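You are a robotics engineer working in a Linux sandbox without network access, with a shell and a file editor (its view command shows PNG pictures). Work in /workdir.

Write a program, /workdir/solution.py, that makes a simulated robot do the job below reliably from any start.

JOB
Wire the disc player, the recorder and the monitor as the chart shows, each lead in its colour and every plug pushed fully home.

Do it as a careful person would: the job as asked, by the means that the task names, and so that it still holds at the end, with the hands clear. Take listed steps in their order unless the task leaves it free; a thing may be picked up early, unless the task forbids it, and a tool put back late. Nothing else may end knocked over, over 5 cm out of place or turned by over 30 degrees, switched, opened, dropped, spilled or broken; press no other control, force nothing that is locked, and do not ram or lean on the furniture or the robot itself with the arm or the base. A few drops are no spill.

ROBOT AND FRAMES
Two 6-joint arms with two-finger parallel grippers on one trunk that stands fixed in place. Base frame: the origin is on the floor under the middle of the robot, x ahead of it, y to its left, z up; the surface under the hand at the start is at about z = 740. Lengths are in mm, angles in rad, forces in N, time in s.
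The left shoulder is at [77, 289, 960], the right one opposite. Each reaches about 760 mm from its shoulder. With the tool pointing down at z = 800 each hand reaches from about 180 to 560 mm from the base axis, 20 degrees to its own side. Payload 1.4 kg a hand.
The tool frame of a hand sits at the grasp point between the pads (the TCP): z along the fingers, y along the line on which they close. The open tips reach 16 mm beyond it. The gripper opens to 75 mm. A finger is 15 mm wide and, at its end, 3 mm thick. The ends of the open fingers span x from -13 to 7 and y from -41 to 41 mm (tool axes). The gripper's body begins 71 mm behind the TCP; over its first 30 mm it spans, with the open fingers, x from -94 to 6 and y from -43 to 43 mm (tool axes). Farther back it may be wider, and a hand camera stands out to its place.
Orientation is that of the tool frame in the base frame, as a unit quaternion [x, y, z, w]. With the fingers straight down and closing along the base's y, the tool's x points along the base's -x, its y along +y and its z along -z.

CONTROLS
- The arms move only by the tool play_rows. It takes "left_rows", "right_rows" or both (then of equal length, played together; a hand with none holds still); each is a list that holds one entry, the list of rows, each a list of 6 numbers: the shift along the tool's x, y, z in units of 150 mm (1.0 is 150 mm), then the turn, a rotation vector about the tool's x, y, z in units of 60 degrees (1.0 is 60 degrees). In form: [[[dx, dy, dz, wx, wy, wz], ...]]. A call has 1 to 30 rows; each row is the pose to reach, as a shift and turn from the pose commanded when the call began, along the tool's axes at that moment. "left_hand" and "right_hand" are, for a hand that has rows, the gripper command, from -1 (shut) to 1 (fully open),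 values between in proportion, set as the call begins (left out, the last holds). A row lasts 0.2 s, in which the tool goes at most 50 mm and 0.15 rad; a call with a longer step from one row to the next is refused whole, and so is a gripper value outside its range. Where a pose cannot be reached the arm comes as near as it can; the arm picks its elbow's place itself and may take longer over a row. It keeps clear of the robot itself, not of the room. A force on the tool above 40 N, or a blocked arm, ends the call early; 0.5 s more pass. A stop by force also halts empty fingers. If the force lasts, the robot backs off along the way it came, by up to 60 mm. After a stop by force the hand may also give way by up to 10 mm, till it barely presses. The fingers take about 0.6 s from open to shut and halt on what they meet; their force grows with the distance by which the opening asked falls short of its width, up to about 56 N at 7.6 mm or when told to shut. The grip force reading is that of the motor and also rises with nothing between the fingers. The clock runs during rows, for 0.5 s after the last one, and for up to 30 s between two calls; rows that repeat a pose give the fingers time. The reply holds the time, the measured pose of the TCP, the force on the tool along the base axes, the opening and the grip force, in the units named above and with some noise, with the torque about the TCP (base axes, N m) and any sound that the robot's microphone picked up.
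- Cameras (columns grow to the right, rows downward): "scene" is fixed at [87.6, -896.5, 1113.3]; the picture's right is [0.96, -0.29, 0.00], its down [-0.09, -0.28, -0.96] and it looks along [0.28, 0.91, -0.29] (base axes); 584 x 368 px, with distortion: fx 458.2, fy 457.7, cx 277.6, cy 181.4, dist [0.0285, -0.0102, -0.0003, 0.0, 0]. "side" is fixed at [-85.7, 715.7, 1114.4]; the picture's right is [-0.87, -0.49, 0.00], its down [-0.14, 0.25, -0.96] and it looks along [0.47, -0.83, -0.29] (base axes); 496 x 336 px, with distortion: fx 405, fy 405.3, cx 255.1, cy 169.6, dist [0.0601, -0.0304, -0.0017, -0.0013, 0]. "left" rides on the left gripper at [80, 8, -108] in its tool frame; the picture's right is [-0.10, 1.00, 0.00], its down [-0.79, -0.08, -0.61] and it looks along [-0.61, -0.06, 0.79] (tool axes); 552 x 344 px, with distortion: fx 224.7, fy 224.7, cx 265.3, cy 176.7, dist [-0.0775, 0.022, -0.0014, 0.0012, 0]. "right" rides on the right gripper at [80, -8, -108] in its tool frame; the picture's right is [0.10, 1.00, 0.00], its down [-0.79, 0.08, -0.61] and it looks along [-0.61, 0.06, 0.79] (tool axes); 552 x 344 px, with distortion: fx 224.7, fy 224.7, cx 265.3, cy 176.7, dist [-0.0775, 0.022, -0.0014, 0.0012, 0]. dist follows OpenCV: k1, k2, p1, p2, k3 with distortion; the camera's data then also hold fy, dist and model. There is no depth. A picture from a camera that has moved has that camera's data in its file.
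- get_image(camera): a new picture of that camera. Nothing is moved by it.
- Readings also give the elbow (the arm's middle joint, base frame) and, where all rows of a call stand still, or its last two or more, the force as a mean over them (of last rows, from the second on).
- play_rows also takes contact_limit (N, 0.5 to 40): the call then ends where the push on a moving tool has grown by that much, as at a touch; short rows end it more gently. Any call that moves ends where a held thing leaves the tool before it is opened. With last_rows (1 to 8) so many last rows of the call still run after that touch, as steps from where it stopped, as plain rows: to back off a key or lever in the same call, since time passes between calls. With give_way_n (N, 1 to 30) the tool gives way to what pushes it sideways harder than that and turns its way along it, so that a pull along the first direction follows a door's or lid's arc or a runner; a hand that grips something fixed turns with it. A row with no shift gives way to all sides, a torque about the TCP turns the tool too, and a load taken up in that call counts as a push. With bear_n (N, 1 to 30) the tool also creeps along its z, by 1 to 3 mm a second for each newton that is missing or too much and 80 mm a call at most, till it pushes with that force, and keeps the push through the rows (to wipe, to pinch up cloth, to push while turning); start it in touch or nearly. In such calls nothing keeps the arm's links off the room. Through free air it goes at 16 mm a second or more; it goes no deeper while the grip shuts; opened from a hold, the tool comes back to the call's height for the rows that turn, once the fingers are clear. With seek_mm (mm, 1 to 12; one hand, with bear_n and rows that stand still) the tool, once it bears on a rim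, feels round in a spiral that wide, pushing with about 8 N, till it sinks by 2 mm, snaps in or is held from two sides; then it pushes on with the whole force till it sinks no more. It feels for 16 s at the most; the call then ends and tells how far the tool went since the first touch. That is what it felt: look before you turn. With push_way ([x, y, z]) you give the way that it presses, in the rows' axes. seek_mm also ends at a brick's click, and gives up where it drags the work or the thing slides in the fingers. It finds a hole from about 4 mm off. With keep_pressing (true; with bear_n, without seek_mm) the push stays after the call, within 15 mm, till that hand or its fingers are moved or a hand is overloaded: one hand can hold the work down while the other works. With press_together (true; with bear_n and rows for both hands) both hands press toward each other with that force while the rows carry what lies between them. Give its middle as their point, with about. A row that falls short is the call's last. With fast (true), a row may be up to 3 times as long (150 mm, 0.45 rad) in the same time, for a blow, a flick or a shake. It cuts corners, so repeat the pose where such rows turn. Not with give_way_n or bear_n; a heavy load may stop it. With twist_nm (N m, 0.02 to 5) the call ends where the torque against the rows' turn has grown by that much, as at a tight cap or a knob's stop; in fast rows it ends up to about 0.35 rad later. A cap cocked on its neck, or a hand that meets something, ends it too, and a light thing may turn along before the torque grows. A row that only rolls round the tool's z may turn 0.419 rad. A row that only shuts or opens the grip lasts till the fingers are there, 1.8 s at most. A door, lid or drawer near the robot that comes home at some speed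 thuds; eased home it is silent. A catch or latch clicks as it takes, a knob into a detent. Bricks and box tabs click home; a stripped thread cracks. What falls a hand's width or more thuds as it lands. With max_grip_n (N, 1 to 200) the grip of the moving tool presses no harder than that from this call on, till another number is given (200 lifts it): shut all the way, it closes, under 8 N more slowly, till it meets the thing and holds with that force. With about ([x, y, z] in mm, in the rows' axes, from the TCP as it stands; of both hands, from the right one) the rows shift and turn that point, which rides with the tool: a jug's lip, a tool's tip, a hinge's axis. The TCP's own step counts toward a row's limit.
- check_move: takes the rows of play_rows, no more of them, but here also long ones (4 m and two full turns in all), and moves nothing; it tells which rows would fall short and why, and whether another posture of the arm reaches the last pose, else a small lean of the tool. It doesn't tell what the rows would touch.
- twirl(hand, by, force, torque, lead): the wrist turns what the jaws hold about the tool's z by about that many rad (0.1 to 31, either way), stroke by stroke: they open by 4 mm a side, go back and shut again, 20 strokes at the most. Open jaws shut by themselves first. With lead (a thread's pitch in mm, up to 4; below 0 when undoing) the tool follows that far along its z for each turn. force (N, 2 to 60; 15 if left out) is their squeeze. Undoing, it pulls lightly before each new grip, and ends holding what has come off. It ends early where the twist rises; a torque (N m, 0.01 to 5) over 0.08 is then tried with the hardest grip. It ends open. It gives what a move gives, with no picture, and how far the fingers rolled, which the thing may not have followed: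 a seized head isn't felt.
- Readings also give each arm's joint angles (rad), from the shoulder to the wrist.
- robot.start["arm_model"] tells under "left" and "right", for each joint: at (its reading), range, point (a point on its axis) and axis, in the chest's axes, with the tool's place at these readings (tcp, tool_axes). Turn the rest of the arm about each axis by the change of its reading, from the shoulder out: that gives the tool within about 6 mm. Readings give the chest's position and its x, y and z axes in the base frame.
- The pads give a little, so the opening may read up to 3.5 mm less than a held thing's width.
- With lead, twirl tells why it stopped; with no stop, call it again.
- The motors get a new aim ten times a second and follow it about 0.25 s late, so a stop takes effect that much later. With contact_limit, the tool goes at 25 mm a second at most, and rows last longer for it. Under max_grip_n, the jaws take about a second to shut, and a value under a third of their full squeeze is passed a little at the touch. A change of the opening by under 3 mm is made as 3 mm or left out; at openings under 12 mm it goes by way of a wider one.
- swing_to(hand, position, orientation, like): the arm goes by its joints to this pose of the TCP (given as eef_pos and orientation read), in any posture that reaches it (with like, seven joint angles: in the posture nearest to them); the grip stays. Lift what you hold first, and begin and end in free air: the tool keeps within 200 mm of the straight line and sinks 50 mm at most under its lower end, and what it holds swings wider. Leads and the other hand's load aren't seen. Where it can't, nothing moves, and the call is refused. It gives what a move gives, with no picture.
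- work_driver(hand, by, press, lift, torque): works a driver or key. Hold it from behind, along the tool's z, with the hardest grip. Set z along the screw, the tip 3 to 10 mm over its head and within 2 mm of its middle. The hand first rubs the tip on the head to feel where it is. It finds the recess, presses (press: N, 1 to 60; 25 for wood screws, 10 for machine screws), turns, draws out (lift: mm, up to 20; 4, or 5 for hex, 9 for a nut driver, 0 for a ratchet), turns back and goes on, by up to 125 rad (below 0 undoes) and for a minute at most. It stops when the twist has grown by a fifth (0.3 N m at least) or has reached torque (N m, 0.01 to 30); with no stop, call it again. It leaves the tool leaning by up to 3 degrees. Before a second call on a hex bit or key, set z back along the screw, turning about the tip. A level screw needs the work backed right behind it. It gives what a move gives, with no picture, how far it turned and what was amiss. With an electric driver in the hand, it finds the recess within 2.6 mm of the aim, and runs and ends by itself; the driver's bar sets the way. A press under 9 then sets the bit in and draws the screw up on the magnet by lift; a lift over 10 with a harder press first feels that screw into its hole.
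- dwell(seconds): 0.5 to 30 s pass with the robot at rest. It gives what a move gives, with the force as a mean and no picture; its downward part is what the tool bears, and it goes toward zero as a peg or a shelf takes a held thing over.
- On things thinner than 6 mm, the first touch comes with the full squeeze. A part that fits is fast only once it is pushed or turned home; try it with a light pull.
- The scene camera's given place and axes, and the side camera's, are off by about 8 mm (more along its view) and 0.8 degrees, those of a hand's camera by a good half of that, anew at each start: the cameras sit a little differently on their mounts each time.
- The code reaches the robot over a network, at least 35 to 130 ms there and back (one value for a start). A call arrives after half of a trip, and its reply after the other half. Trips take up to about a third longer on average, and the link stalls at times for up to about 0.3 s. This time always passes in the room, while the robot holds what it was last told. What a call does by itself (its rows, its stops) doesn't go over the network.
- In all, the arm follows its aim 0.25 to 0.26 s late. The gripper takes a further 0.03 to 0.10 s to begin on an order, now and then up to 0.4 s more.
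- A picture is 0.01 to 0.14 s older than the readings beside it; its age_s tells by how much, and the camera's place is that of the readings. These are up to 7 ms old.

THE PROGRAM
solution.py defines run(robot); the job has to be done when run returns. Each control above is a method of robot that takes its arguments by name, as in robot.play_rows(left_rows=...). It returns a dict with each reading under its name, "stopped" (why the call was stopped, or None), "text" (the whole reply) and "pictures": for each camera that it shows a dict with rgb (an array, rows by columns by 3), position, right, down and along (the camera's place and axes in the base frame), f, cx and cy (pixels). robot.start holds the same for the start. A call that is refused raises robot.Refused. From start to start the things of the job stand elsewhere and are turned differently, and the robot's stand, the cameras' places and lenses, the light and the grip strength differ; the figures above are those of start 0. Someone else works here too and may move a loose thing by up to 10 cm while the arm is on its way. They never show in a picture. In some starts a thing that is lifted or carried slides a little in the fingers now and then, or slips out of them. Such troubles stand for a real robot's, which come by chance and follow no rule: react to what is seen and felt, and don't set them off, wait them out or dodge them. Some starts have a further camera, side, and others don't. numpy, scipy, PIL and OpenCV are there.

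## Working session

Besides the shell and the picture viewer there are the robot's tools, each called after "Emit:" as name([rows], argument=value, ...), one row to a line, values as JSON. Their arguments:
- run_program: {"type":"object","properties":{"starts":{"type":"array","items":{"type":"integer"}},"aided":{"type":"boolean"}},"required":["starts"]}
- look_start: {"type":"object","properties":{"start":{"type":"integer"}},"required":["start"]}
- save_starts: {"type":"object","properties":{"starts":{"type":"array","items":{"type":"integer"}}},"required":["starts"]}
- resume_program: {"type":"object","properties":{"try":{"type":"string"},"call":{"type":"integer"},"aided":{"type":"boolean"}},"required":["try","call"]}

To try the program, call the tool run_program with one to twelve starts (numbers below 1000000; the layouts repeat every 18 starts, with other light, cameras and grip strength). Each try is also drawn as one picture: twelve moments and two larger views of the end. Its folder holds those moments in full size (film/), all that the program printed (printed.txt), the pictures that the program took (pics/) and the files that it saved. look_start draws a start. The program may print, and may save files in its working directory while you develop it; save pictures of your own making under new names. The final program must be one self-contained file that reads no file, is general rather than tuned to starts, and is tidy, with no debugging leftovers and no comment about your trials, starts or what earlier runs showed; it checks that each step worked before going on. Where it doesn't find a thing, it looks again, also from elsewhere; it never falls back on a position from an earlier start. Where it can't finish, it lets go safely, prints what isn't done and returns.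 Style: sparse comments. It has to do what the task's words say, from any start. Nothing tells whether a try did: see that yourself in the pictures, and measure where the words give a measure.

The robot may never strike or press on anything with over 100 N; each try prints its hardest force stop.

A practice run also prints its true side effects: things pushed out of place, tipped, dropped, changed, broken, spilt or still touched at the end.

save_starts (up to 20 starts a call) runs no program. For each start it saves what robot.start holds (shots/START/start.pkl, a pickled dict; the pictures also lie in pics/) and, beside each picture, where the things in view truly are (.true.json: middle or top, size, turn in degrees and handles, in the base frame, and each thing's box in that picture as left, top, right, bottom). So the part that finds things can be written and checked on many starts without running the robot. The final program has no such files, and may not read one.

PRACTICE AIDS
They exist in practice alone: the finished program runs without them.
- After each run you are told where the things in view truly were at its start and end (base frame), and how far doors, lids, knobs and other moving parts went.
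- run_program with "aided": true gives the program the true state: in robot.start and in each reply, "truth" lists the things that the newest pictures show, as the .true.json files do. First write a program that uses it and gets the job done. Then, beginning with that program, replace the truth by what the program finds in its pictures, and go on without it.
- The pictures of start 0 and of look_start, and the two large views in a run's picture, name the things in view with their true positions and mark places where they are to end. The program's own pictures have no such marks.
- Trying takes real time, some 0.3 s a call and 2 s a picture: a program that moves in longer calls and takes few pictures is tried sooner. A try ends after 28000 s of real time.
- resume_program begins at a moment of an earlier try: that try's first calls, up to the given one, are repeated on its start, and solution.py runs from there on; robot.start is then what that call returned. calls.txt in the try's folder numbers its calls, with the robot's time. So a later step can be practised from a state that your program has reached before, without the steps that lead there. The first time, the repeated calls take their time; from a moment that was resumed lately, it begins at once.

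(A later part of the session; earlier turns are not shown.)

```bash
cd /workdir/w && cat job.py
```

```text
from plugs import *
from scipy.optimize import linear_sum_assignment

# ---------------------------------------------------------------- the job

# The chart on the recorder: each lead's colour, and its two sockets by panel and label.
CHART = [('red', (0, 'RIGHT OUT'), (1, 'RIGHT IN')),
         ('white', (1, 'AUDIO OUT'), (2, 'AUDIO IN')),
         ('white', (0, 'LEFT OUT'), (1, 'LEFT IN')),
         ('yellow', (0, 'VIDEO OUT'), (1, 'VIDEO IN')),
         ('black', (1, 'ANT OUT'), (2, 'ANT IN')),
         ('yellow', (1, 'VIDEO OUT'), (2, 'VIDEO IN'))]
CABLE = 325.
PITCH = np.radians(28)
OPEN = 24.
GRIP = np.array([.85, 0, 11.45])  # a held plug's centre in the tool frame
AXIS, LEFT, NORMAL = tool_axes(0, PITCH)  # ahead, left and up of a held plug
FREE = {'yellow': 6.5, 'white': 6.5, 'red': 6.5, 'black': 2.}  # how deep a straight plug goes in with a light push
NARROW = [.02 * k for k in (-1, -2, -3, -4, -5, -4, -3, -2, -1, 0, 1, 2, 1, 0)]  # tilts that rock a plug
WIDE = [.03 * k for k in (-1, -2, -3, -4, -5, -6, -7, -8, -7, -6, -5, -4, -3, -2, -1, 0, 1, 2, 3, 2, 1, 0)]
BACK = [-.02, -.04, -.06, -.08, -.08, -.08]
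GRIPS = [(0, PITCH), (0, 0), (np.pi, PITCH), (np.pi, 0)]  # the hand's heading from the plug's, and its pitch


class Failed(Exception):
    pass


class Tangled(Failed):
    """The plug cannot be taken from where it lies."""


class Lead:
    def __init__(self, colour, *sockets):
        self.colour, self.sockets = colour, sockets
        self.open = list(sockets)
        self.plugs, self.misses, self.laid, self.unsure = [], [], [], []
        self.looks = 0


class Job:
    def __init__(self, robot):
        self.robot, self.world = robot, World()
        self.arms = [Arm(robot, side) for side in ('left', 'right')]
        self.leads = [Lead(*link) for link in CHART]
        self.stands = [10., 17., 21.]  # the central push that each device takes without sliding, N
        for arm, other in zip(self.arms, self.arms[::-1]):
            view = View(robot.start['pictures'][arm.side])
            arm.mount, _ = fit_mount([(view, arm.width)], arm.told_mount(view, *arm.home))
            arm.other = other

    def note(self, *words):
        pass

    # ------------------------------------------------------------ seeing and moving

    def look(self, arm, **options):
        reply = self.robot.get_image(camera=arm.side)
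        arm.snapped |= 'snap' in reply['text']
        view = View(reply['pictures'][arm.side])
        p, R = arm.told_mount(view, *arm.chain(arm.q)[:2])
        R = view.R @ R.T
        arm.arrive(arm.solve(view.p - R @ p, R, arm.q))
        view.free = finger_mask(view, arm.mount, arm.width)
        self.world.observe(arm, view, **options)
        view.maps = colour_maps(view)
        return view

    def joints(self, arm, p, R, q=None):
        return arm.solve(p, R, arm.q if q is None else q, lambda q: self.world.tool(arm, q))

    def move(self, arm, poses, opening=None, step=36., **options):
        """Go straight through the true poses, slowing down at the end."""
        poses = [self.world.tool(arm)] + poses
        turns = [turn_of(a[1].T @ b[1]) for a, b in zip(poses, poses[1:])]
        ends = np.cumsum([0] + [max(np.linalg.norm(b[0] - a[0]), 330 * np.linalg.norm(w), 1e-3)
                                for a, b, w in zip(poses, poses[1:], turns)])
        path, q, s = [], arm.q, 0.
        while s < ends[-1]:
            k = np.searchsorted(ends, s, 'right') - 1
            s = min(s + np.clip(.65 * (ends[-1] - s), 2.5, step), ends[k + 1])
            t = (s - ends[k]) / (ends[k + 1] - ends[k])
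            q = self.joints(arm, poses[k][0] + t * (poses[k + 1][0] - poses[k][0]), poses[k][1] @ turn(turns[k] * t), q)
            path.append(q)
        return arm.follow(path, int(step < 10), opening, **options)

    def route(self, arm, p, R, height):
        """Poses that lead up, across in front of the devices, and down to the pose."""
        if arm.other.sign * (self.world.tool(arm.other)[0][1] - p[1]) < 330:
            self.park(arm.other)
        p0, R0 = self.world.tool(arm)
        p, z = np.array(p, float), self.world.table + height
        a, b = p0 + UP * max(z - p0[2], 0), p + UP * max(z - p[2], 0)
        start, end = (np.array([np.arctan2(-M[0, 1], M[1, 1]), np.arcsin(-M[2, 0])]) for M in (R0, R))
        poses = [(a, R0)]
        n = int(max(np.linalg.norm(b - a) / 40, abs(end - start).max() / .5)) + 1
        for t in np.arange(1, n) / n:
            spot, (yaw, pitch) = a + (b - a) * t, start + (end - start) * t
            if all(self.world.known):
                room = 60 + 50 * (1 - pitch / PITCH)
                spot[0] -= max(room - self.world.clearance(spot + np.outer([-45, 0, 45], [0, 1, 0])).min(), 0)
            poses.append((spot, tool_axes(yaw, pitch)))
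        return poses + [(b, R), (p, R)]

    def travel(self, arm, p, R, opening=None, height=110.):
        done = self.move(arm, self.route(arm, p, R, height), opening, rest=2)
        if not done and np.linalg.norm(self.world.tool(arm)[0] - p) > 60 or arm.strain() > 45:
            self.relax(arm)
            raise Tangled('the %s hand was held back' % arm.side)

    def park(self, arm):
        if abs(self.world.tool(arm)[0] - [290, 400 * arm.sign, 930]).max() > 40:
            self.travel(arm, [290, 400 * arm.sign, 930], tool_axes(0, 0), 0)

    def scan(self, x, y):
        """A picture from above of the table about this point."""
        arm, spot = self.arms[int(y < 0)], np.array([x - 60, np.clip(y, -480, 480), 920])
        spot[0] -= max(115 - self.world.clearance(spot + np.outer([-60, 0, 60], [0, 1, 0])).min(), 0)
        spot[0] = np.clip(spot[0], 300, 420)
        self.travel(arm, spot, tool_axes(0, 0), 0)
        view = self.look(arm, doubt=1.5)
        for d in range(3):
            if self.world.missing(view, d):
                self.world.recover(arm, view, d)
                self.note('RECOVER', d, self.world.place(d))
        return view

    # ------------------------------------------------------------ finding the devices and the leads

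    def survey(self):
        """Find the three panels, and with them the errors of both arms."""
        for back, aside, up in ((0, 0, 0), (-30, 70, -20), (20, -60, 20)):
            for arm in self.arms:
                for (x, y, z), yaw, pitch, opening in (((320, 40, 870), 0, 25, 75), ((330, 230, 860), 10, 25, 0),
                                                       ((310, 400, 900), 0, 12, 75)):
                    self.travel(arm, [x - back, (y + aside) * arm.sign, z + up],
                                tool_axes(*np.radians([yaw * arm.sign, pitch])), opening)
                    self.look(arm, search=True)
            if all(self.world.known) and all(map(self.world.calibrated, self.arms)):
                return
        raise Failed('a device was not found')

    def find_leads(self):
        found = []
        for x, ys in ((0, (-400, -250, -90, 90, 250, 400)), (480, (330, 170, 10, -170, -330))):
            for y in ys:
                found += lying_plugs(self.scan(x, y), self.world, COLOURS)
            found = merged(found)
            if all(sum(p.colour == c and p.worth > .5 for p in found) >= 2 * sum(c == link[0] for link in CHART)
                   for c in COLOURS):
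                break
        self.note('found', found)
        for colour in COLOURS:
            leads = sorted((lead for lead in self.leads if lead.colour == colour), key=lambda lead: lead.sockets[0][0])
            plugs = [p for p in found if p.colour == colour][:6]
            plugs += [Plug(colour, self.front_of(lead)) for lead in leads for _ in lead.sockets]
            pairs = min(pairings(plugs, len(leads)), key=lambda pairs: sum(unlike_ends(*pair) for pair in pairs))
            for lead, pair in zip(leads, sorted(pairs, key=lambda pair: -max(pair, key=lambda p: p.worth).centre[1])):
                lead.plugs = pair
                for plug in pair:
                    plug.cable = trace(plug)

    def front_of(self, lead):
        middle = np.mean([self.world.socket(*socket)[0] for socket in lead.sockets], 0)
        return np.array([middle[0] - 130, middle[1], self.world.table + RADIUS])

    def loop(self, lead):
        """Roughly where the lead hangs once both its plugs are in."""
        (a, way_a), (b, way_b) = (self.world.socket(*socket) for socket in lead.sockets)
        legs = [spot - np.outer((0, 10, 20, 30), way) for spot, way in ((a, way_a), (b, way_b))]
        a, b, t = a - 40 * way_a, b - 40 * way_b, np.linspace(0, 1, 50)[:, None]
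        for k in range(20, 260, 4):
            X = (1 - t) ** 2 * (a * (1 + 2 * t) - 3 * t * k * way_a) + t ** 2 * (b * (3 - 2 * t) - 3 * (1 - t) * k * way_b)
            if np.linalg.norm(np.diff(X, axis=0), axis=1).sum() > CABLE:
                break
        return np.vstack([legs[0], X, legs[1][::-1]])

    def loops(self):
        return [self.loop(lead) for lead in self.leads if not lead.open]

    def points(self, leads):
        """Where these leads hang or lie."""
        return np.vstack([np.empty((0, 3))] + [self.loop(lead) for lead in leads if not lead.open]
                         + [spot.centre for lead in leads for plug in lead.plugs for spot in plug.cable]
                         + [plug.points(np.arange(-20, 30, 10)) for lead in leads for plug in lead.plugs])

    def others(self, lead):
        return self.points([other for other in self.leads if other is not lead])

    def next_lead(self, leads):
        """The lead to begin with, so that none has a cable beside its plugs or over it when its turn comes."""
        def harm(a, b):
            gaps = np.array([np.linalg.norm((loops[a] - p.centre)[:, :2], axis=1).min() for p in b.plugs])
            middle, way = np.mean([p.centre for p in a.plugs], 0), unit(sum(ahead(p.yaw) for p in a.plugs))
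            in_bight = any(-170 < (p.centre - middle) @ way < 0 and abs((p.centre - middle) @ np.cross(UP, way)) < 48
                           for p in b.plugs)
            inside = np.array([within(loops[a], p.centre) for p in sorted(b.plugs, key=lambda p: -p.centre[1])])
            spanned = np.array([within(loops[a], spot) for spot in loops[b][[2, -3]]])
            wraps = len(inside) == 2 and abs(inside - (spanned > .5)).sum() * (.7 * inside.max() - .4 * inside.min())
            return (np.clip((34 - gaps) / 16, 0, 1).sum() + wraps
                    + 1.5 * sum(crowding(p, self.points([b])) for p in a.plugs)
                    + max(3 * under[a, b], 2.5 * in_bight * (1 - under[b, a])))

        pairs = list(itertools.permutations(leads, 2))
        loops = {lead: self.loop(lead) for lead in leads}
        under = {(a, b): max((covered(p, q) for p in a.plugs for q in b.plugs), default=0) for a, b in pairs}
        cost = {(a, b): harm(a, b) if a.plugs else 0 for a, b in pairs}
        order = min(itertools.permutations(leads),
                    key=lambda order: round(sum(cost[pair] for pair in itertools.combinations(order, 2)), 1))
        self.note('order', [(l.colour, l.sockets[0][0]) for l in order], sum(cost[pair] for pair in itertools.combinations(order, 2)), [(a.colour, a.sockets[0][0], 'under', b.colour, b.sockets[0][0], round(float(u), 1)) for (a, b), u in under.items() if u > 0])
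        return order[0]

    def assign(self, lead, colour, found):
        """Update the loose plugs of a colour from those found. Tells whether all of this lead's are among them."""
        old = [(other, p) for other in self.leads if other.colour == colour for p in other.plugs]
        cost = np.array([[70. if other is lead else 120.] * (len(found) + len(old)) for other, _ in old], ndmin=2)
        for (i, (other, was)), (j, now) in itertools.product(enumerate(old), enumerate(found)):
            gap = np.linalg.norm(was.centre - now.centre)
            cost[i, j] = (min(.2 * gap, 35) if other is lead else gap) + 20 / (1 + 2 * now.worth)
            cost[i, j] += sum(max(np.linalg.norm(now.centre - s) - CABLE - 30, 0) for s in self.fixed(other))
        picks = linear_sum_assignment(cost)[1]
        if any(other is lead and j >= len(found) for (other, _), j in zip(old, picks)):
            return False
        for (_, plug), j in zip(old, picks):
            if j < len(found):
                plug.become(found[j])
        return True

    def fixed(self, lead):
        return [self.world.socket(*socket)[0] for socket in lead.sockets if socket not in lead.open]

    def loose_plugs(self, view):
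        """The plugs that a picture shows; those in line with a plug that is in, or with its cable, count less."""
        found = lying_plugs(view, self.world, {lead.colour for lead in self.leads if lead.plugs})
        for plug in found:
            leads = [lead for lead in self.leads if lead.colour == plug.colour]
            X = np.vstack([np.empty((0, 3))] + [self.loop(lead) for lead in leads if not lead.open]
                          + [spot - 25 * ahead(0) for lead in leads for spot in self.fixed(lead)])
            X[:, 2] -= np.interp(self.world.clearance(X), (50, 130), (0, 40))
            gap = np.linalg.norm(np.cross(X - view.p, unit(plug.centre - view.p)), axis=1).min(initial=99)
            plug.worth *= np.clip(gap / 35, .1, 1)
        return found

    def refind(self, lead):
        """Look again for the lead's loose plugs, and note where the others lie now."""
        x, y = np.mean([p.centre for p in lead.plugs], 0)[:2]
        for spot in self.fixed(lead):
            y = np.clip(y, spot[1] - 150, spot[1] + 150)
        lead.looks += 1
        y += 25 * (lead.looks % 3 - 1) * (lead.looks > 2)
        found = []
        for dx, dy, least in ((0, 0, .3), (60, 100, .3), (60, -100, .3), (-60, 240, .2), (-60, -240, .12)):
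            found = merged(found + self.loose_plugs(self.scan(x + dx, y + dy)))
            own = [p for p in found if p.colour == lead.colour and p.worth > least]
            self.note('refind', [p for p in found if p.colour == lead.colour and p.worth > .1])
            if self.assign(lead, lead.colour, own):
                break
        else:
            if not self.assign(lead, lead.colour, own * 2):  # one plug may hide the other
                raise Failed('a %s plug was not found' % lead.colour)
        for colour in {p.colour for p in found} - {lead.colour}:
            self.assign(None, colour, [p for p in found if p.colour == colour and p.worth > .3])

    # ------------------------------------------------------------ taking and carrying a plug

    def grasp_pose(self, plug, grip, lift=0., shift=0.):
        R = tool_axes(plug.yaw + grip[0], grip[1])
        return np.r_[plug.centre[:2], self.world.table + RADIUS + lift] + shift - R @ GRIP, R

    def clear(self, p, R):
        """Whether the hand stays off the devices, and the open fingers off the plugs that are in."""
        X = p + HAND @ R.T
        if (self.world.clearance(X) < np.where(X[:, 2] > self.world.table + 92, -20, 8)).any():
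            return False
< truncated lines 275-453 >
...m.order) / 2, arm.q, arm.q])

    def enter(self, arm, socket, tip):
        """Set the pin into the socket's mouth. Gives how deep it sits, and whether it is in or on the panel."""
        self.creep(arm, socket, tip, *np.linspace(self.felt(arm, socket, tip)[0], 2, 5)[1:])
        first, last = (self.press(arm, socket, tip, force)[0] for force in (3, 7))
        if arm.snapped or (2.5 < last[0] - first[0] and 4 < last[0] < 16 and abs(last[1:]).max() < 4):
            return last[0], True
        self.move(arm, [self.socket_pose(socket, tip, last[0] + 7, -6)], step=4, learn=False)
        self.note('drag', self.felt(arm, socket, tip))
        return last[0], self.felt(arm, socket, tip)[2] > -4.5 and abs(last[1:]).max() < 7 and arm.width > 8

    def seat(self, arm, socket, tip, depth, due):
        """Rock the plug under a growing push till it snaps home. It should slide freely to the depth due."""
        d, panel = socket[0], PANELS[socket[0]]
        start = self.world.socket(*socket)[0]
        share = 1 - .8 * abs(panel.sockets[socket[1]][0] - np.mean(panel.span)) / np.ptp(panel.span)
        for force in (9, 11, 13, 15, 17, 19, 21, 23, 25):
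            wide = force in (15, 21) or (force == 11 and depth < due)
            down = max(force - share * self.stands[d], 0)
            if not arm.snapped:
                felt, done = self.press(arm, socket, tip, force, depth, down, WIDE if wide else NARROW)
            if arm.snapped:  # end leaning back, as fingers on the panel's top edge would lever the plug out a little
                self.press(arm, socket, tip, force, depth, down, BACK)
                break
            if not done or felt[0] > max(depth, due + 3) + 6 or abs(felt[1]) > 5:
                self.relax(arm)
                self.world.loosen(d, 8)
                before = self.world.socket(*socket)[0]
                seen = self.sight_panel(arm, d, doubt=2)
                now = self.world.socket(*socket)[0]
                self.note('slid %.1f' % np.linalg.norm(now - before), seen, self.felt(arm, socket, tip))
                if not seen or np.linalg.norm(now - before) > 4:
                    self.stands[d] = max(min(self.stands[d], force / share) - 3, 4)
                if not seen or np.linalg.norm(now - start) > 25:
                    break
                felt = self.felt(arm, socket, tip)
            if arm.width < 8 or abs(felt[1:]).max() > 9:
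                break
            depth = felt[0]
        self.relax(arm)
        self.world.loosen(d, 3)
        return arm.snapped

    def draw_out(self, arm, socket, tip):
        """Pull lightly. Tells whether the plug came free."""
        depth = self.felt(arm, socket, tip)[0]
        for force in (-1, -3, -5, -7):
            if self.press(arm, socket, tip, force, depth, nods=NARROW[::2])[0][0] < min(depth, 0) - 6:
                break
        self.relax(arm)
        return self.felt(arm, socket, tip)[0] < min(depth, 0) - 3

    def plug_in(self, arm, socket, colour, centre):
        """Tells whether the plug was heard to snap home; if not, it has stuck on the way."""
        for offsets in (((0, 0), (0, 2.2), (1.7, 0), (-1.7, 0)), ((0, 0), (0, -2.2), (0, 4.4))):
            tip = self.check_grip(arm, socket, colour, centre + AXIS * TIP[colour])
            for left, up in offsets:
                aim = tip - LEFT * left - NORMAL * up
                self.approach(arm, socket, aim)
                self.line_up(arm, socket, aim)
                arm.snapped = False
                depth, inside = self.enter(arm, socket, aim)
                self.note('ENTER', colour, socket, (left, up), '%.1f' % depth, inside)
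                if inside and (self.seat(arm, socket, aim, depth, FREE[colour]) or not self.draw_out(arm, socket, aim)):
                    self.note('RESULT', socket, 'heard' if arm.snapped else 'SILENT')
                    return arm.snapped
                self.move(arm, [self.socket_pose(socket, tip, -30)], step=15)
                if arm.width < 8:
                    raise Failed('a %s plug slipped out' % colour)
                if inside or abs(depth) > 9:
                    break
                sight = unit(tip - arm.mount[0])
                tip = tip - sight * depth / (sight @ AXIS)  # the camera cannot tell this error
        raise Failed('a %s plug would not go in' % colour)

    def push_home(self, arm, lead, socket):
        """Take a fresh hold of a plug that is part way in, and push it home."""
        tip, depth = GRIP + AXIS * TIP[lead.colour], FREE[lead.colour] + 2
        self.travel(arm, *self.socket_pose(socket, tip, depth - 15, 40), OPEN)
        self.sight_panel(arm, socket[0])
        self.move(arm, [self.socket_pose(socket, tip, depth - 4, 18), self.socket_pose(socket, tip, depth)], step=8)
        arm.send([arm.q] * 4, 0)
        arm.snapped = False
        if 8 < arm.width < 13:
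            self.seat(arm, socket, tip, self.felt(arm, socket, tip)[0], 0)
        self.note('PUSH HOME', socket, arm.snapped)
        if arm.snapped:
            lead.unsure.remove(socket)

    # ------------------------------------------------------------ the whole

    @contextlib.contextmanager
    def tolerate(self, words):
        try:
            yield
        except (Failed, self.robot.Refused) as why:
            print(words, why)
            self.note('PUT OFF', words, why)

    def trouble(self, lead, spot, others):
        """The cost of gripping here, from what lies near and what has failed here before."""
        return 450 * crowding(spot, others) + 800 * sum(np.linalg.norm(spot.centre - at) < 14 for at in lead.misses)

    def inserting_arms(self, socket):
        return [arm for arm in self.arms if self.reach(arm, *self.socket_pose(socket, GRIP + AXIS * 31, 12)) > 0]

    def holds(self, spot):
        """The arms and grips that can take hold here."""
        arms = sorted(self.arms, key=lambda arm: -arm.sign * spot.centre[1])
        return [(arm, grip) for arm in arms for grip in GRIPS if self.can_grip(arm, spot, grip)]

    def relay(self, lead, plug, socket):
        """The best way to lay a plug anew: the spot to grip, the arm, the grip, the spot's new place and the plug's."""
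        loops, arms = self.loops(), self.inserting_arms(socket)
        others = np.vstack([self.others(lead)] + [p.points(np.arange(-40, 30, 10)) for p in lead.plugs if p is not plug]
                           + [spot - np.outer(range(0, 100, 10), ahead(0)) for spot in self.fixed(lead)])
        moves = []
        for spot in [plug] + plug.cable[3:26:2]:
            if spot is plug:
                ends = [[Plug(plug.colour, self.front_of(lead) + [dx, dy, 0], np.copysign(yaw, plug.yaw))] * 2
                        for dx, dy, yaw in itertools.product((30, 0, -30), range(-300, 301, 30), (0, .7, 1.4))]
            else:
                ends = [trail(plug, spot, -length * ahead(spot.yaw + bend))
                        for length in (45, 80, 115) for bend in np.arange(-3, 4) * .45]
            holds = self.holds(spot)
            cost = self.trouble(lead, spot, others) + 1.5 * np.linalg.norm(spot.centre - plug.centre)
            cost += 350 * clutter(spot, plug.view)
            for place, result in ends * bool(holds):
                extra = (np.linalg.norm(place.centre - spot.centre) * .6 + self.trouble(lead, result, others)
                         + 250 * sum(np.linalg.norm(result.centre - at) < 50 for at in lead.laid)
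                         - 4 * np.linalg.norm((others - result.centre)[:, :2], axis=1).min(initial=40)
                         + sum(10 * max(np.linalg.norm(p.centre - s) - 220, 0)
                               for s in self.fixed(lead) for p in (place, result))
                         + sum(400 * (within(loop, spot.centre) - within(loop, place.centre)) ** 2
                               + 150 * within(loop, result.centre) for loop in loops))
                moves.append((cost + extra, spot, holds, place, result))
        best = np.inf, None
        for cost, spot, holds, place, result in sorted(moves, key=lambda move: move[0]):
            if cost > best[0]:
                break
            hold = next((hold for hold in holds if self.can_grip(hold[0], place, hold[1])), None)
            if hold and self.clear(*self.grasp_pose(place, hold[1], shift=(spot.centre - place.centre) / 2)):
                if not any(self.can_grip(arm, result, GRIPS[0]) for arm in arms):
                    cost += 350 if self.clear(*self.grasp_pose(result, GRIPS[0])) else 900
                sprung = Plug(plug.colour, result.centre, plug.yaw)  # a bent cable may turn the plug back
                if lead.laid and not any(self.can_grip(arm, sprung, GRIPS[0]) for arm in arms):
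                    cost += 200
                best = min(best, (cost, (spot, *hold, place, result)), key=lambda b: b[0])
        return best[1]

    def choose(self, lead):
        """The lead's next step, as a method and its arguments."""
        others, options = self.others(lead), []
        for plug, socket in itertools.product(lead.plugs, lead.open):
            cost, spot = 0., self.world.socket(*socket)[0]
            for mate in (p for p in lead.plugs if p is not plug):
                side = 1 if socket == lead.sockets[0] else -1
                beyond = side * (spot[1] - mate.centre[1])
                cost += np.linalg.norm(mate.centre - spot) + 900 * (side * (plug.centre[1] - mate.centre[1]) < 0)
                cost += 600 * (beyond < 45) + 400 * (abs(beyond) < 45 and self.world.clearance(mate.centre) < 100)
            options.append((cost + 1500 + 400 * len(lead.laid), plug, socket, None))
            for arm in self.inserting_arms(socket):
                if self.can_grip(arm, plug, GRIPS[0]):
                    options.append((cost + self.trouble(lead, plug, others) - .05 * arm.sign * spot[1], plug, socket, arm))
        for _, plug, socket, arm in sorted(options, key=lambda option: option[0]):
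            if arm:
                return self.connect, plug, plug, arm, GRIPS[0], socket
            relay = self.relay(lead, plug, socket)
            if relay:
                return self.lay_anew, plug, *relay
        raise Failed('a %s plug lies out of reach' % lead.colour)

    def take(self, lead, plug, arm, grip):
        """Lift a plug off the table. Gives its centre in the tool frame."""
        self.reach_for(arm, lead, plug, grip)
        centre = self.pinch(arm, plug, grip, 8, 13)
        p, R = self.world.tool(arm)
        self.haul(arm, [(p + UP * 25 - ahead(plug.yaw) * 12, R)])
        return centre

    def connect(self, lead, plug, spot, arm, grip, socket):
        centre = self.take(lead, spot, arm, grip)
        if not self.plug_in(arm, socket, lead.colour, GRIP + AXIS * (AXIS @ (centre - GRIP))):
            lead.unsure.append(socket)
        lead.open.remove(socket)
        lead.plugs.remove(plug)
        lead.laid = []

    def lay_anew(self, lead, plug, spot, arm, grip, place, result):
        """Carry the plug to a better place, or draw it there by its cable, keeping low so as to tie no knot."""
        if spot is plug:
            self.take(lead, plug, arm, grip)
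            self.carry(arm, *self.grasp_pose(place, grip, 40))
            self.put_down(arm, place, grip)
        else:
            self.travel(arm, *self.grasp_pose(spot, grip, 16), 0)
            arm.send([arm.order] * 2, OPEN)
            self.pinch(arm, spot, grip, .5, 5)
            shift = place.centre - spot.centre
            self.haul(arm, [self.grasp_pose(trail(plug, spot, shift * t)[0], grip, lift)
                            for t, lift in ((.1, 7), (.4, 7), (.7, 7), (1, 2))], 20., step=12, learn=False)
        plug.centre = result.centre
        lead.laid.append(result.centre)

    def attempt(self, lead, step, plug, spot, arm, grip, *goal):
        try:
            step(lead, plug, spot, arm, grip, *goal)
        except (Failed, self.robot.Refused) as why:
            print('Trying again:', why)
            self.note('FAILED', why)
            lead.misses += [spot.centre] * (1 + isinstance(why, Tangled))
            if 8 < arm.width < 20 and self.world.tool(arm)[0][2] > self.world.table + 30:
                self.put_down(arm, spot, grip)
            for d in range(3):
                self.world.loosen(d, 3)
        finally:
            self.let_go(arm)

    def wire(self, lead):
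        for _ in range(8):
            if lead.open:
                self.refind(lead)
                choice = self.choose(lead)
                self.note('next', choice[0].__name__, choice[1], choice[2] is not choice[1] and choice[2], choice[3].side, np.degrees(choice[4]), choice[5:])
                self.attempt(lead, *choice)
                self.make_sure(lead)

    def make_sure(self, lead):
        """Push again on the plugs that were not heard to snap home."""
        for socket in list(lead.unsure):
            arm = max(self.arms, key=lambda arm: self.reach(arm, *self.socket_pose(socket, GRIP + AXIS * 31, 12)))
            try:
                self.push_home(arm, lead, socket)
            finally:
                self.let_go(arm)

    def inspect(self):
        """Reopen any socket that is seen to be empty."""
        for y in (-280, -120, 40, 200, 360):
            empty = [mark[:2] for mark in self.scan(0, y).marks if mark[2] == 0 and mark[4] > .82]
            self.note('empty', empty)
            for lead in self.leads:
                for d, label in lead.sockets:
                    if (d, PANELS[d].sockets[label][0]) in empty and (d, label) not in lead.open:
                        lead.open.append((d, label))
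                        lead.unsure = [socket for socket in lead.unsure if socket != (d, label)]
                        lead.plugs.append(Plug(lead.colour, self.front_of(lead)))

    def work(self):
        self.survey()
        self.find_leads()
        for _ in range(4):
            waiting = [lead for lead in self.leads if lead.open or lead.unsure]
            while waiting:
                lead = self.next_lead(waiting)
                waiting.remove(lead)
                with self.tolerate('Put off:'):
                    self.make_sure(lead)
                    self.wire(lead)
            with self.tolerate('Not inspected:'):
                self.inspect()
            if not any(lead.open or lead.unsure for lead in self.leads):
                break

    def finish(self):
        for lead in self.leads:
            for d, label in lead.open:
                print('Not done: no %s plug in %s of the %s' % (lead.colour, label, PANELS[d].name.lower()))
            for d, label in lead.unsure:
                print('Not done: the plug in %s of the %s may not be home' % (label, PANELS[d].name.lower()))
        for arm in self.arms:
            with self.tolerate('Not parked:'):
                self.park(arm)


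def run(robot):
    job = Job(robot)
    try:
        with job.tolerate('Stopped:'):
            job.work()
    finally:
        job.finish()
```

```bash
cd /workdir/w && sed -n 268,458p job.py
```

```text
        return np.r_[plug.centre[:2], self.world.table + RADIUS + lift] + shift - R @ GRIP, R

    def clear(self, p, R):
        """Whether the hand stays off the devices, and the open fingers off the plugs that are in."""
        X = p + HAND @ R.T
        if (self.world.clearance(X) < np.where(X[:, 2] > self.world.table + 92, -20, 8)).any():
            return False
        sockets = [self.world.socket(*s) for lead in self.leads for s in lead.sockets if s not in lead.open]
        x, y, z = ((np.reshape([spot - way * s for spot, way in sockets for s in (5, 15, 25, 35)], (-1, 3)) - p) @ R).T
        front = np.interp(-z, -FINGER_FRONT[:, 2], FINGER_FRONT[:, 0])
        thick = np.interp(-z, -FINGER_BACK[:, 2], FINGER_BACK[:, 1])
        return not ((front - 4 < x) & (x < 14) & (abs(y) < OPEN / 2 + thick + 3) & (z < 15)).any()

    def reach(self, arm, p, R):
        return arm.reaches(p, R, lambda q: self.world.tool(arm, q)) - .07

    def can_grip(self, arm, spot, grip, spare=0.):
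        pose = self.grasp_pose(spot, grip)
        return self.clear(*pose) and self.reach(arm, *pose) > -spare

    def locate(self, arm, plug, reach):
        """Correct the plug's place from a near picture. Gives the picture, and how far off the plug was."""
        view = self.look(arm)
        seen = lying_plugs(view, self.world, [plug.colour], plug.centre, reach, plug.yaw)
        self.note('seen', seen)
        best = max(seen, key=lambda p: p.worth - .15 * (np.linalg.norm(p.centre - plug.centre) > 8), default=None)
        if best is None or best.worth < .1 + .15 * (np.linalg.norm(best.centre - plug.centre) > 8):
            return view, None
        gap = np.linalg.norm(best.centre - plug.centre)
        plug.centre, plug.yaw = best.centre, best.yaw
        return view, gap

    def reach_for(self, arm, lead, plug, grip):
        """Bring the open fingers just above the plug, with other cables swept aside."""
        self.travel(arm, *self.grasp_pose(plug, grip, 60), 0)
        above, gap = self.locate(arm, plug, 25)
        if gap is None or not self.can_grip(arm, plug, grip, .05):
            raise Failed('a %s plug had moved' % plug.colour)
        loops = np.vstack([np.empty((0, 3))] + self.loops())
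        shift = next((shift for shift in free_shifts(above, self.world, plug, loops[self.world.clearance(loops) < 75])
                      if all(self.clear(*self.grasp_pose(plug, grip, 16, shift * t)) for t in (.3, .6, 1))), None)
        if shift is None:
            raise Tangled('there was no room above a %s plug' % plug.colour)
        self.note('shift', shift)
        self.move(arm, [self.grasp_pose(plug, grip, lift, shift) for lift in (52, 16)])
        if np.linalg.norm(shift) > 3:
            self.move(arm, [self.grasp_pose(plug, grip, 16)], step=8, learn=False)
        if np.linalg.norm(self.world.tool(arm)[0] - self.grasp_pose(plug, grip, 16)[0]) > 10:
            raise Tangled('a cable hung over a %s plug' % plug.colour)
        arm.send([arm.order] * 2, OPEN)
        near, gap = self.locate(arm, plug, 18)
        if gap and gap > 8:
            raise Failed('a %s plug had moved' % plug.colour)
        # Deep shadow looks like black cable, so black counts only where that lead is known to pass.
        black = self.points([other for other in self.leads if other.colour == 'black' != plug.colour])
        colours = COLOURS[:3 + (np.linalg.norm((black - plug.centre)[:, :2], axis=1).min(initial=99) < 25)]
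        self.note('fouling', fouling(plug, (above, near), colours))
        if fouling(plug, (above, near), colours) > 25 + 15 * len(lead.misses):
            raise Tangled('a cable lay beside a %s plug' % plug.colour)

    def pinch(self, arm, spot, grip, least, most):
        """Grip with the fingertips on the table. Gives the spot in the tool frame."""
        self.move(arm, [self.grasp_pose(spot, grip, lift) for lift in (11, -2.5)], step=6, learn=False)
        p, R = self.world.tool(arm)
        if p[2] - self.grasp_pose(spot, grip)[0][2] > 4.5:
            raise Tangled('the fingers did not get down beside a %s lead' % spot.colour)
        arm.send([arm.q] * 4, 0)
        self.note('held', (spot.centre - p) @ R, arm.width)
        if not least < arm.width < most:
            raise Failed('a %s lead was missed' % spot.colour)
        return (spot.centre - p) @ R

    def haul(self, arm, poses, stage=30., **options):
        """Take what is held through the poses in short stages, so that a cable that has caught is not pulled on."""
        part, width = [], arm.width
        for pose in poses:
            part.append(pose)
            if pose is poses[-1] or np.linalg.norm(pose[0] - self.world.tool(arm)[0]) > stage:
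                self.move(arm, part, rest=1 + (pose is poses[-1]), **options)
                part = []
                if arm.width < .6 * width:
                    raise Failed('a lead slipped out')
                if np.linalg.norm(self.world.tool(arm)[0] - pose[0]) > 16:
                    raise Tangled('a cable caught')

    def carry(self, arm, p, R):
        self.haul(arm, self.route(arm, p, R, 85.))

    def put_down(self, arm, plug, grip):
        self.travel(arm, *self.grasp_pose(plug, grip, 10), height=85.)
        self.move(arm, [self.grasp_pose(plug, grip, -1)], step=5, learn=False)

    def let_go(self, arm):
        """Open and rise, till the fingers shut on nothing."""
        for opening in (OPEN, 36, 36):
            arm.send([arm.q] * 3, opening)
            p, R = self.world.tool(arm)
            self.move(arm, [(p + UP * 20 - R @ AXIS * 3, R), (p + UP * 45 - R @ AXIS * 25, R)])
            arm.send([arm.order] * 2, 0)
            if arm.width < .5:
                break
            self.note('STILL HELD', arm.width)

    # ------------------------------------------------------------ plugging in

    def socket_pose(self, socket, tip, depth, lift=0., nod=0., swing=0.):
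        """The pose that sets the pin's tip so deep in the socket."""
        spot, way = self.world.socket(*socket)
        R = tool_axes(self.world.place(socket[0])[2] + swing, PITCH - nod)
        return spot + way * depth + UP * lift - R @ tip, R

    def felt(self, arm, socket, tip, push=np.zeros(3)):
        """The pin's tip from the socket, as the arm bends under this push: depth, left, up."""
        q = arm.q - BENDING * (push @ arm.jacobian(arm.q, tip)[:3])
        (p, R), (spot, way) = self.world.tool(arm, q), self.world.socket(*socket)
        return np.array([way, np.cross(UP, way), UP]) @ (p + R @ tip - spot)

    def sight_panel(self, arm, d, **options):
        """A picture that is sure to show where panel d stands."""
        view = self.look(arm, **options)
        return sum(mark[0] == d for mark in view.marks) >= 2 or self.world.recover(arm, view, d)

    def check_grip(self, arm, socket, colour, tip):
        """Carry the plug before its socket, dip it against the table's blue and see where its tip is."""
        for depth, lift in ((-75, 25), (-110, 40)):
            self.carry(arm, *self.socket_pose(socket, tip, depth, lift, PITCH - .1))
            view = self.look(arm)
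            if self.world.missing(view, socket[0]):
                self.sight_panel(arm, socket[0], doubt=2)
            seen = tip_error(view, arm.mount, tip, AXIS)
            self.note('tip', seen and seen[0])
            if seen and abs(seen[0] - TIP_SHOWS[colour]) < 5:
                error = seen[0] - TIP_SHOWS[colour]
                rise = error * (.25 if error > 0 else .7)  # a tip that shows high has mostly slid ahead
                return tip + NORMAL * rise + AXIS * (error - rise * (seen[1] @ NORMAL)) / (seen[1] @ AXIS)
        raise Failed('a %s plug sat askew in the fingers' % colour)

    def approach(self, arm, socket, tip):
        """Bring the pin near the socket, guided by the panel's print."""
        self.move(arm, [self.socket_pose(socket, tip, -32, 15), self.socket_pose(socket, tip, -25)], step=25)
        if not self.sight_panel(arm, socket[0]):
            self.move(arm, [self.socket_pose(socket, tip, -90, 35)], rest=2)
            if not self.sight_panel(arm, socket[0]):
                raise Failed('the %s was lost from sight' % PANELS[socket[0]].name.lower())
            self.move(arm, [self.socket_pose(socket, tip, -32, 15), self.socket_pose(socket, tip, -25)], step=25)
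            self.look(arm)
        self.move(arm, [self.socket_pose(socket, tip, -12)], step=8)
        self.look(arm)

    def creep(self, arm, socket, tip, *depths):
        arm.creep([self.joints(arm, *self.socket_pose(socket, tip, depth)) for depth in depths])

    def line_up(self, arm, socket, tip):
        """Bring the pin just before the hole."""
        for depths in ((-7,), (-17, -12, -7), (-20, -12, -7)):
            self.move(arm, [self.socket_pose(socket, tip, depth) for depth in depths], step=8)
            for depth in (-5.5, -4.2, -3):
                if np.linalg.norm(self.felt(arm, socket, tip)[1:]) > .7:
                    self.creep(arm, socket, tip, depth)
            miss = np.linalg.norm(self.felt(arm, socket, tip)[1:])
            self.note('aim', self.felt(arm, socket, tip))
            if miss < 1.3:
                return
        if miss > 5:
            raise Tangled('a cable caught')

    def press(self, arm, socket, tip, force, depth=None, down=0., nods=None):
        """Push along the socket, and down, which keeps the device from sliding. With nods, the plug is rocked."""
        way = self.world.socket(*socket)[1]
        push = (way * force - UP * down) / 1000
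        depth = self.felt(arm, socket, tip, push)[0] if depth is None else depth
        depth += np.copysign(4, force)
        orders = []
        for k, nod in enumerate(nods or (0, 0)):
            q = self.joints(arm, *self.socket_pose(socket, tip, depth, 0, nod, .03 * (-1) ** k * bool(nods)))
            torque = arm.jacobian(q, tip - AXIS * 5)[:3].T @ push
            orders.append(q + torque * (1 / STIFFNESS + BENDING))
        if not nods:
            orders += arm.lead(q, self.joints(arm, *self.socket_pose(socket, tip, depth + np.copysign(10, force)), q) - q)
        done = arm.send(orders)
        felt = self.felt(arm, socket, tip, push * done)
        self.note('push', force, down, '%.2f' % min(nods or [0]), felt, 'SNAP' * arm.snapped)
        return felt, done

    def relax(self, arm):
        arm.send([(arm.q + arm.order) / 2, arm.q, arm.q])

    def enter(self, arm, socket, tip):
        """Set the pin into the socket's mouth. Gives how deep it sits, and whether it is in or on the panel."""
        self.creep(arm, socket, tip, *np.linspace(self.felt(arm, socket, tip)[0], 2, 5)[1:])
        first, last = (self.press(arm, socket, tip, force)[0] for force in (3, 7))
```

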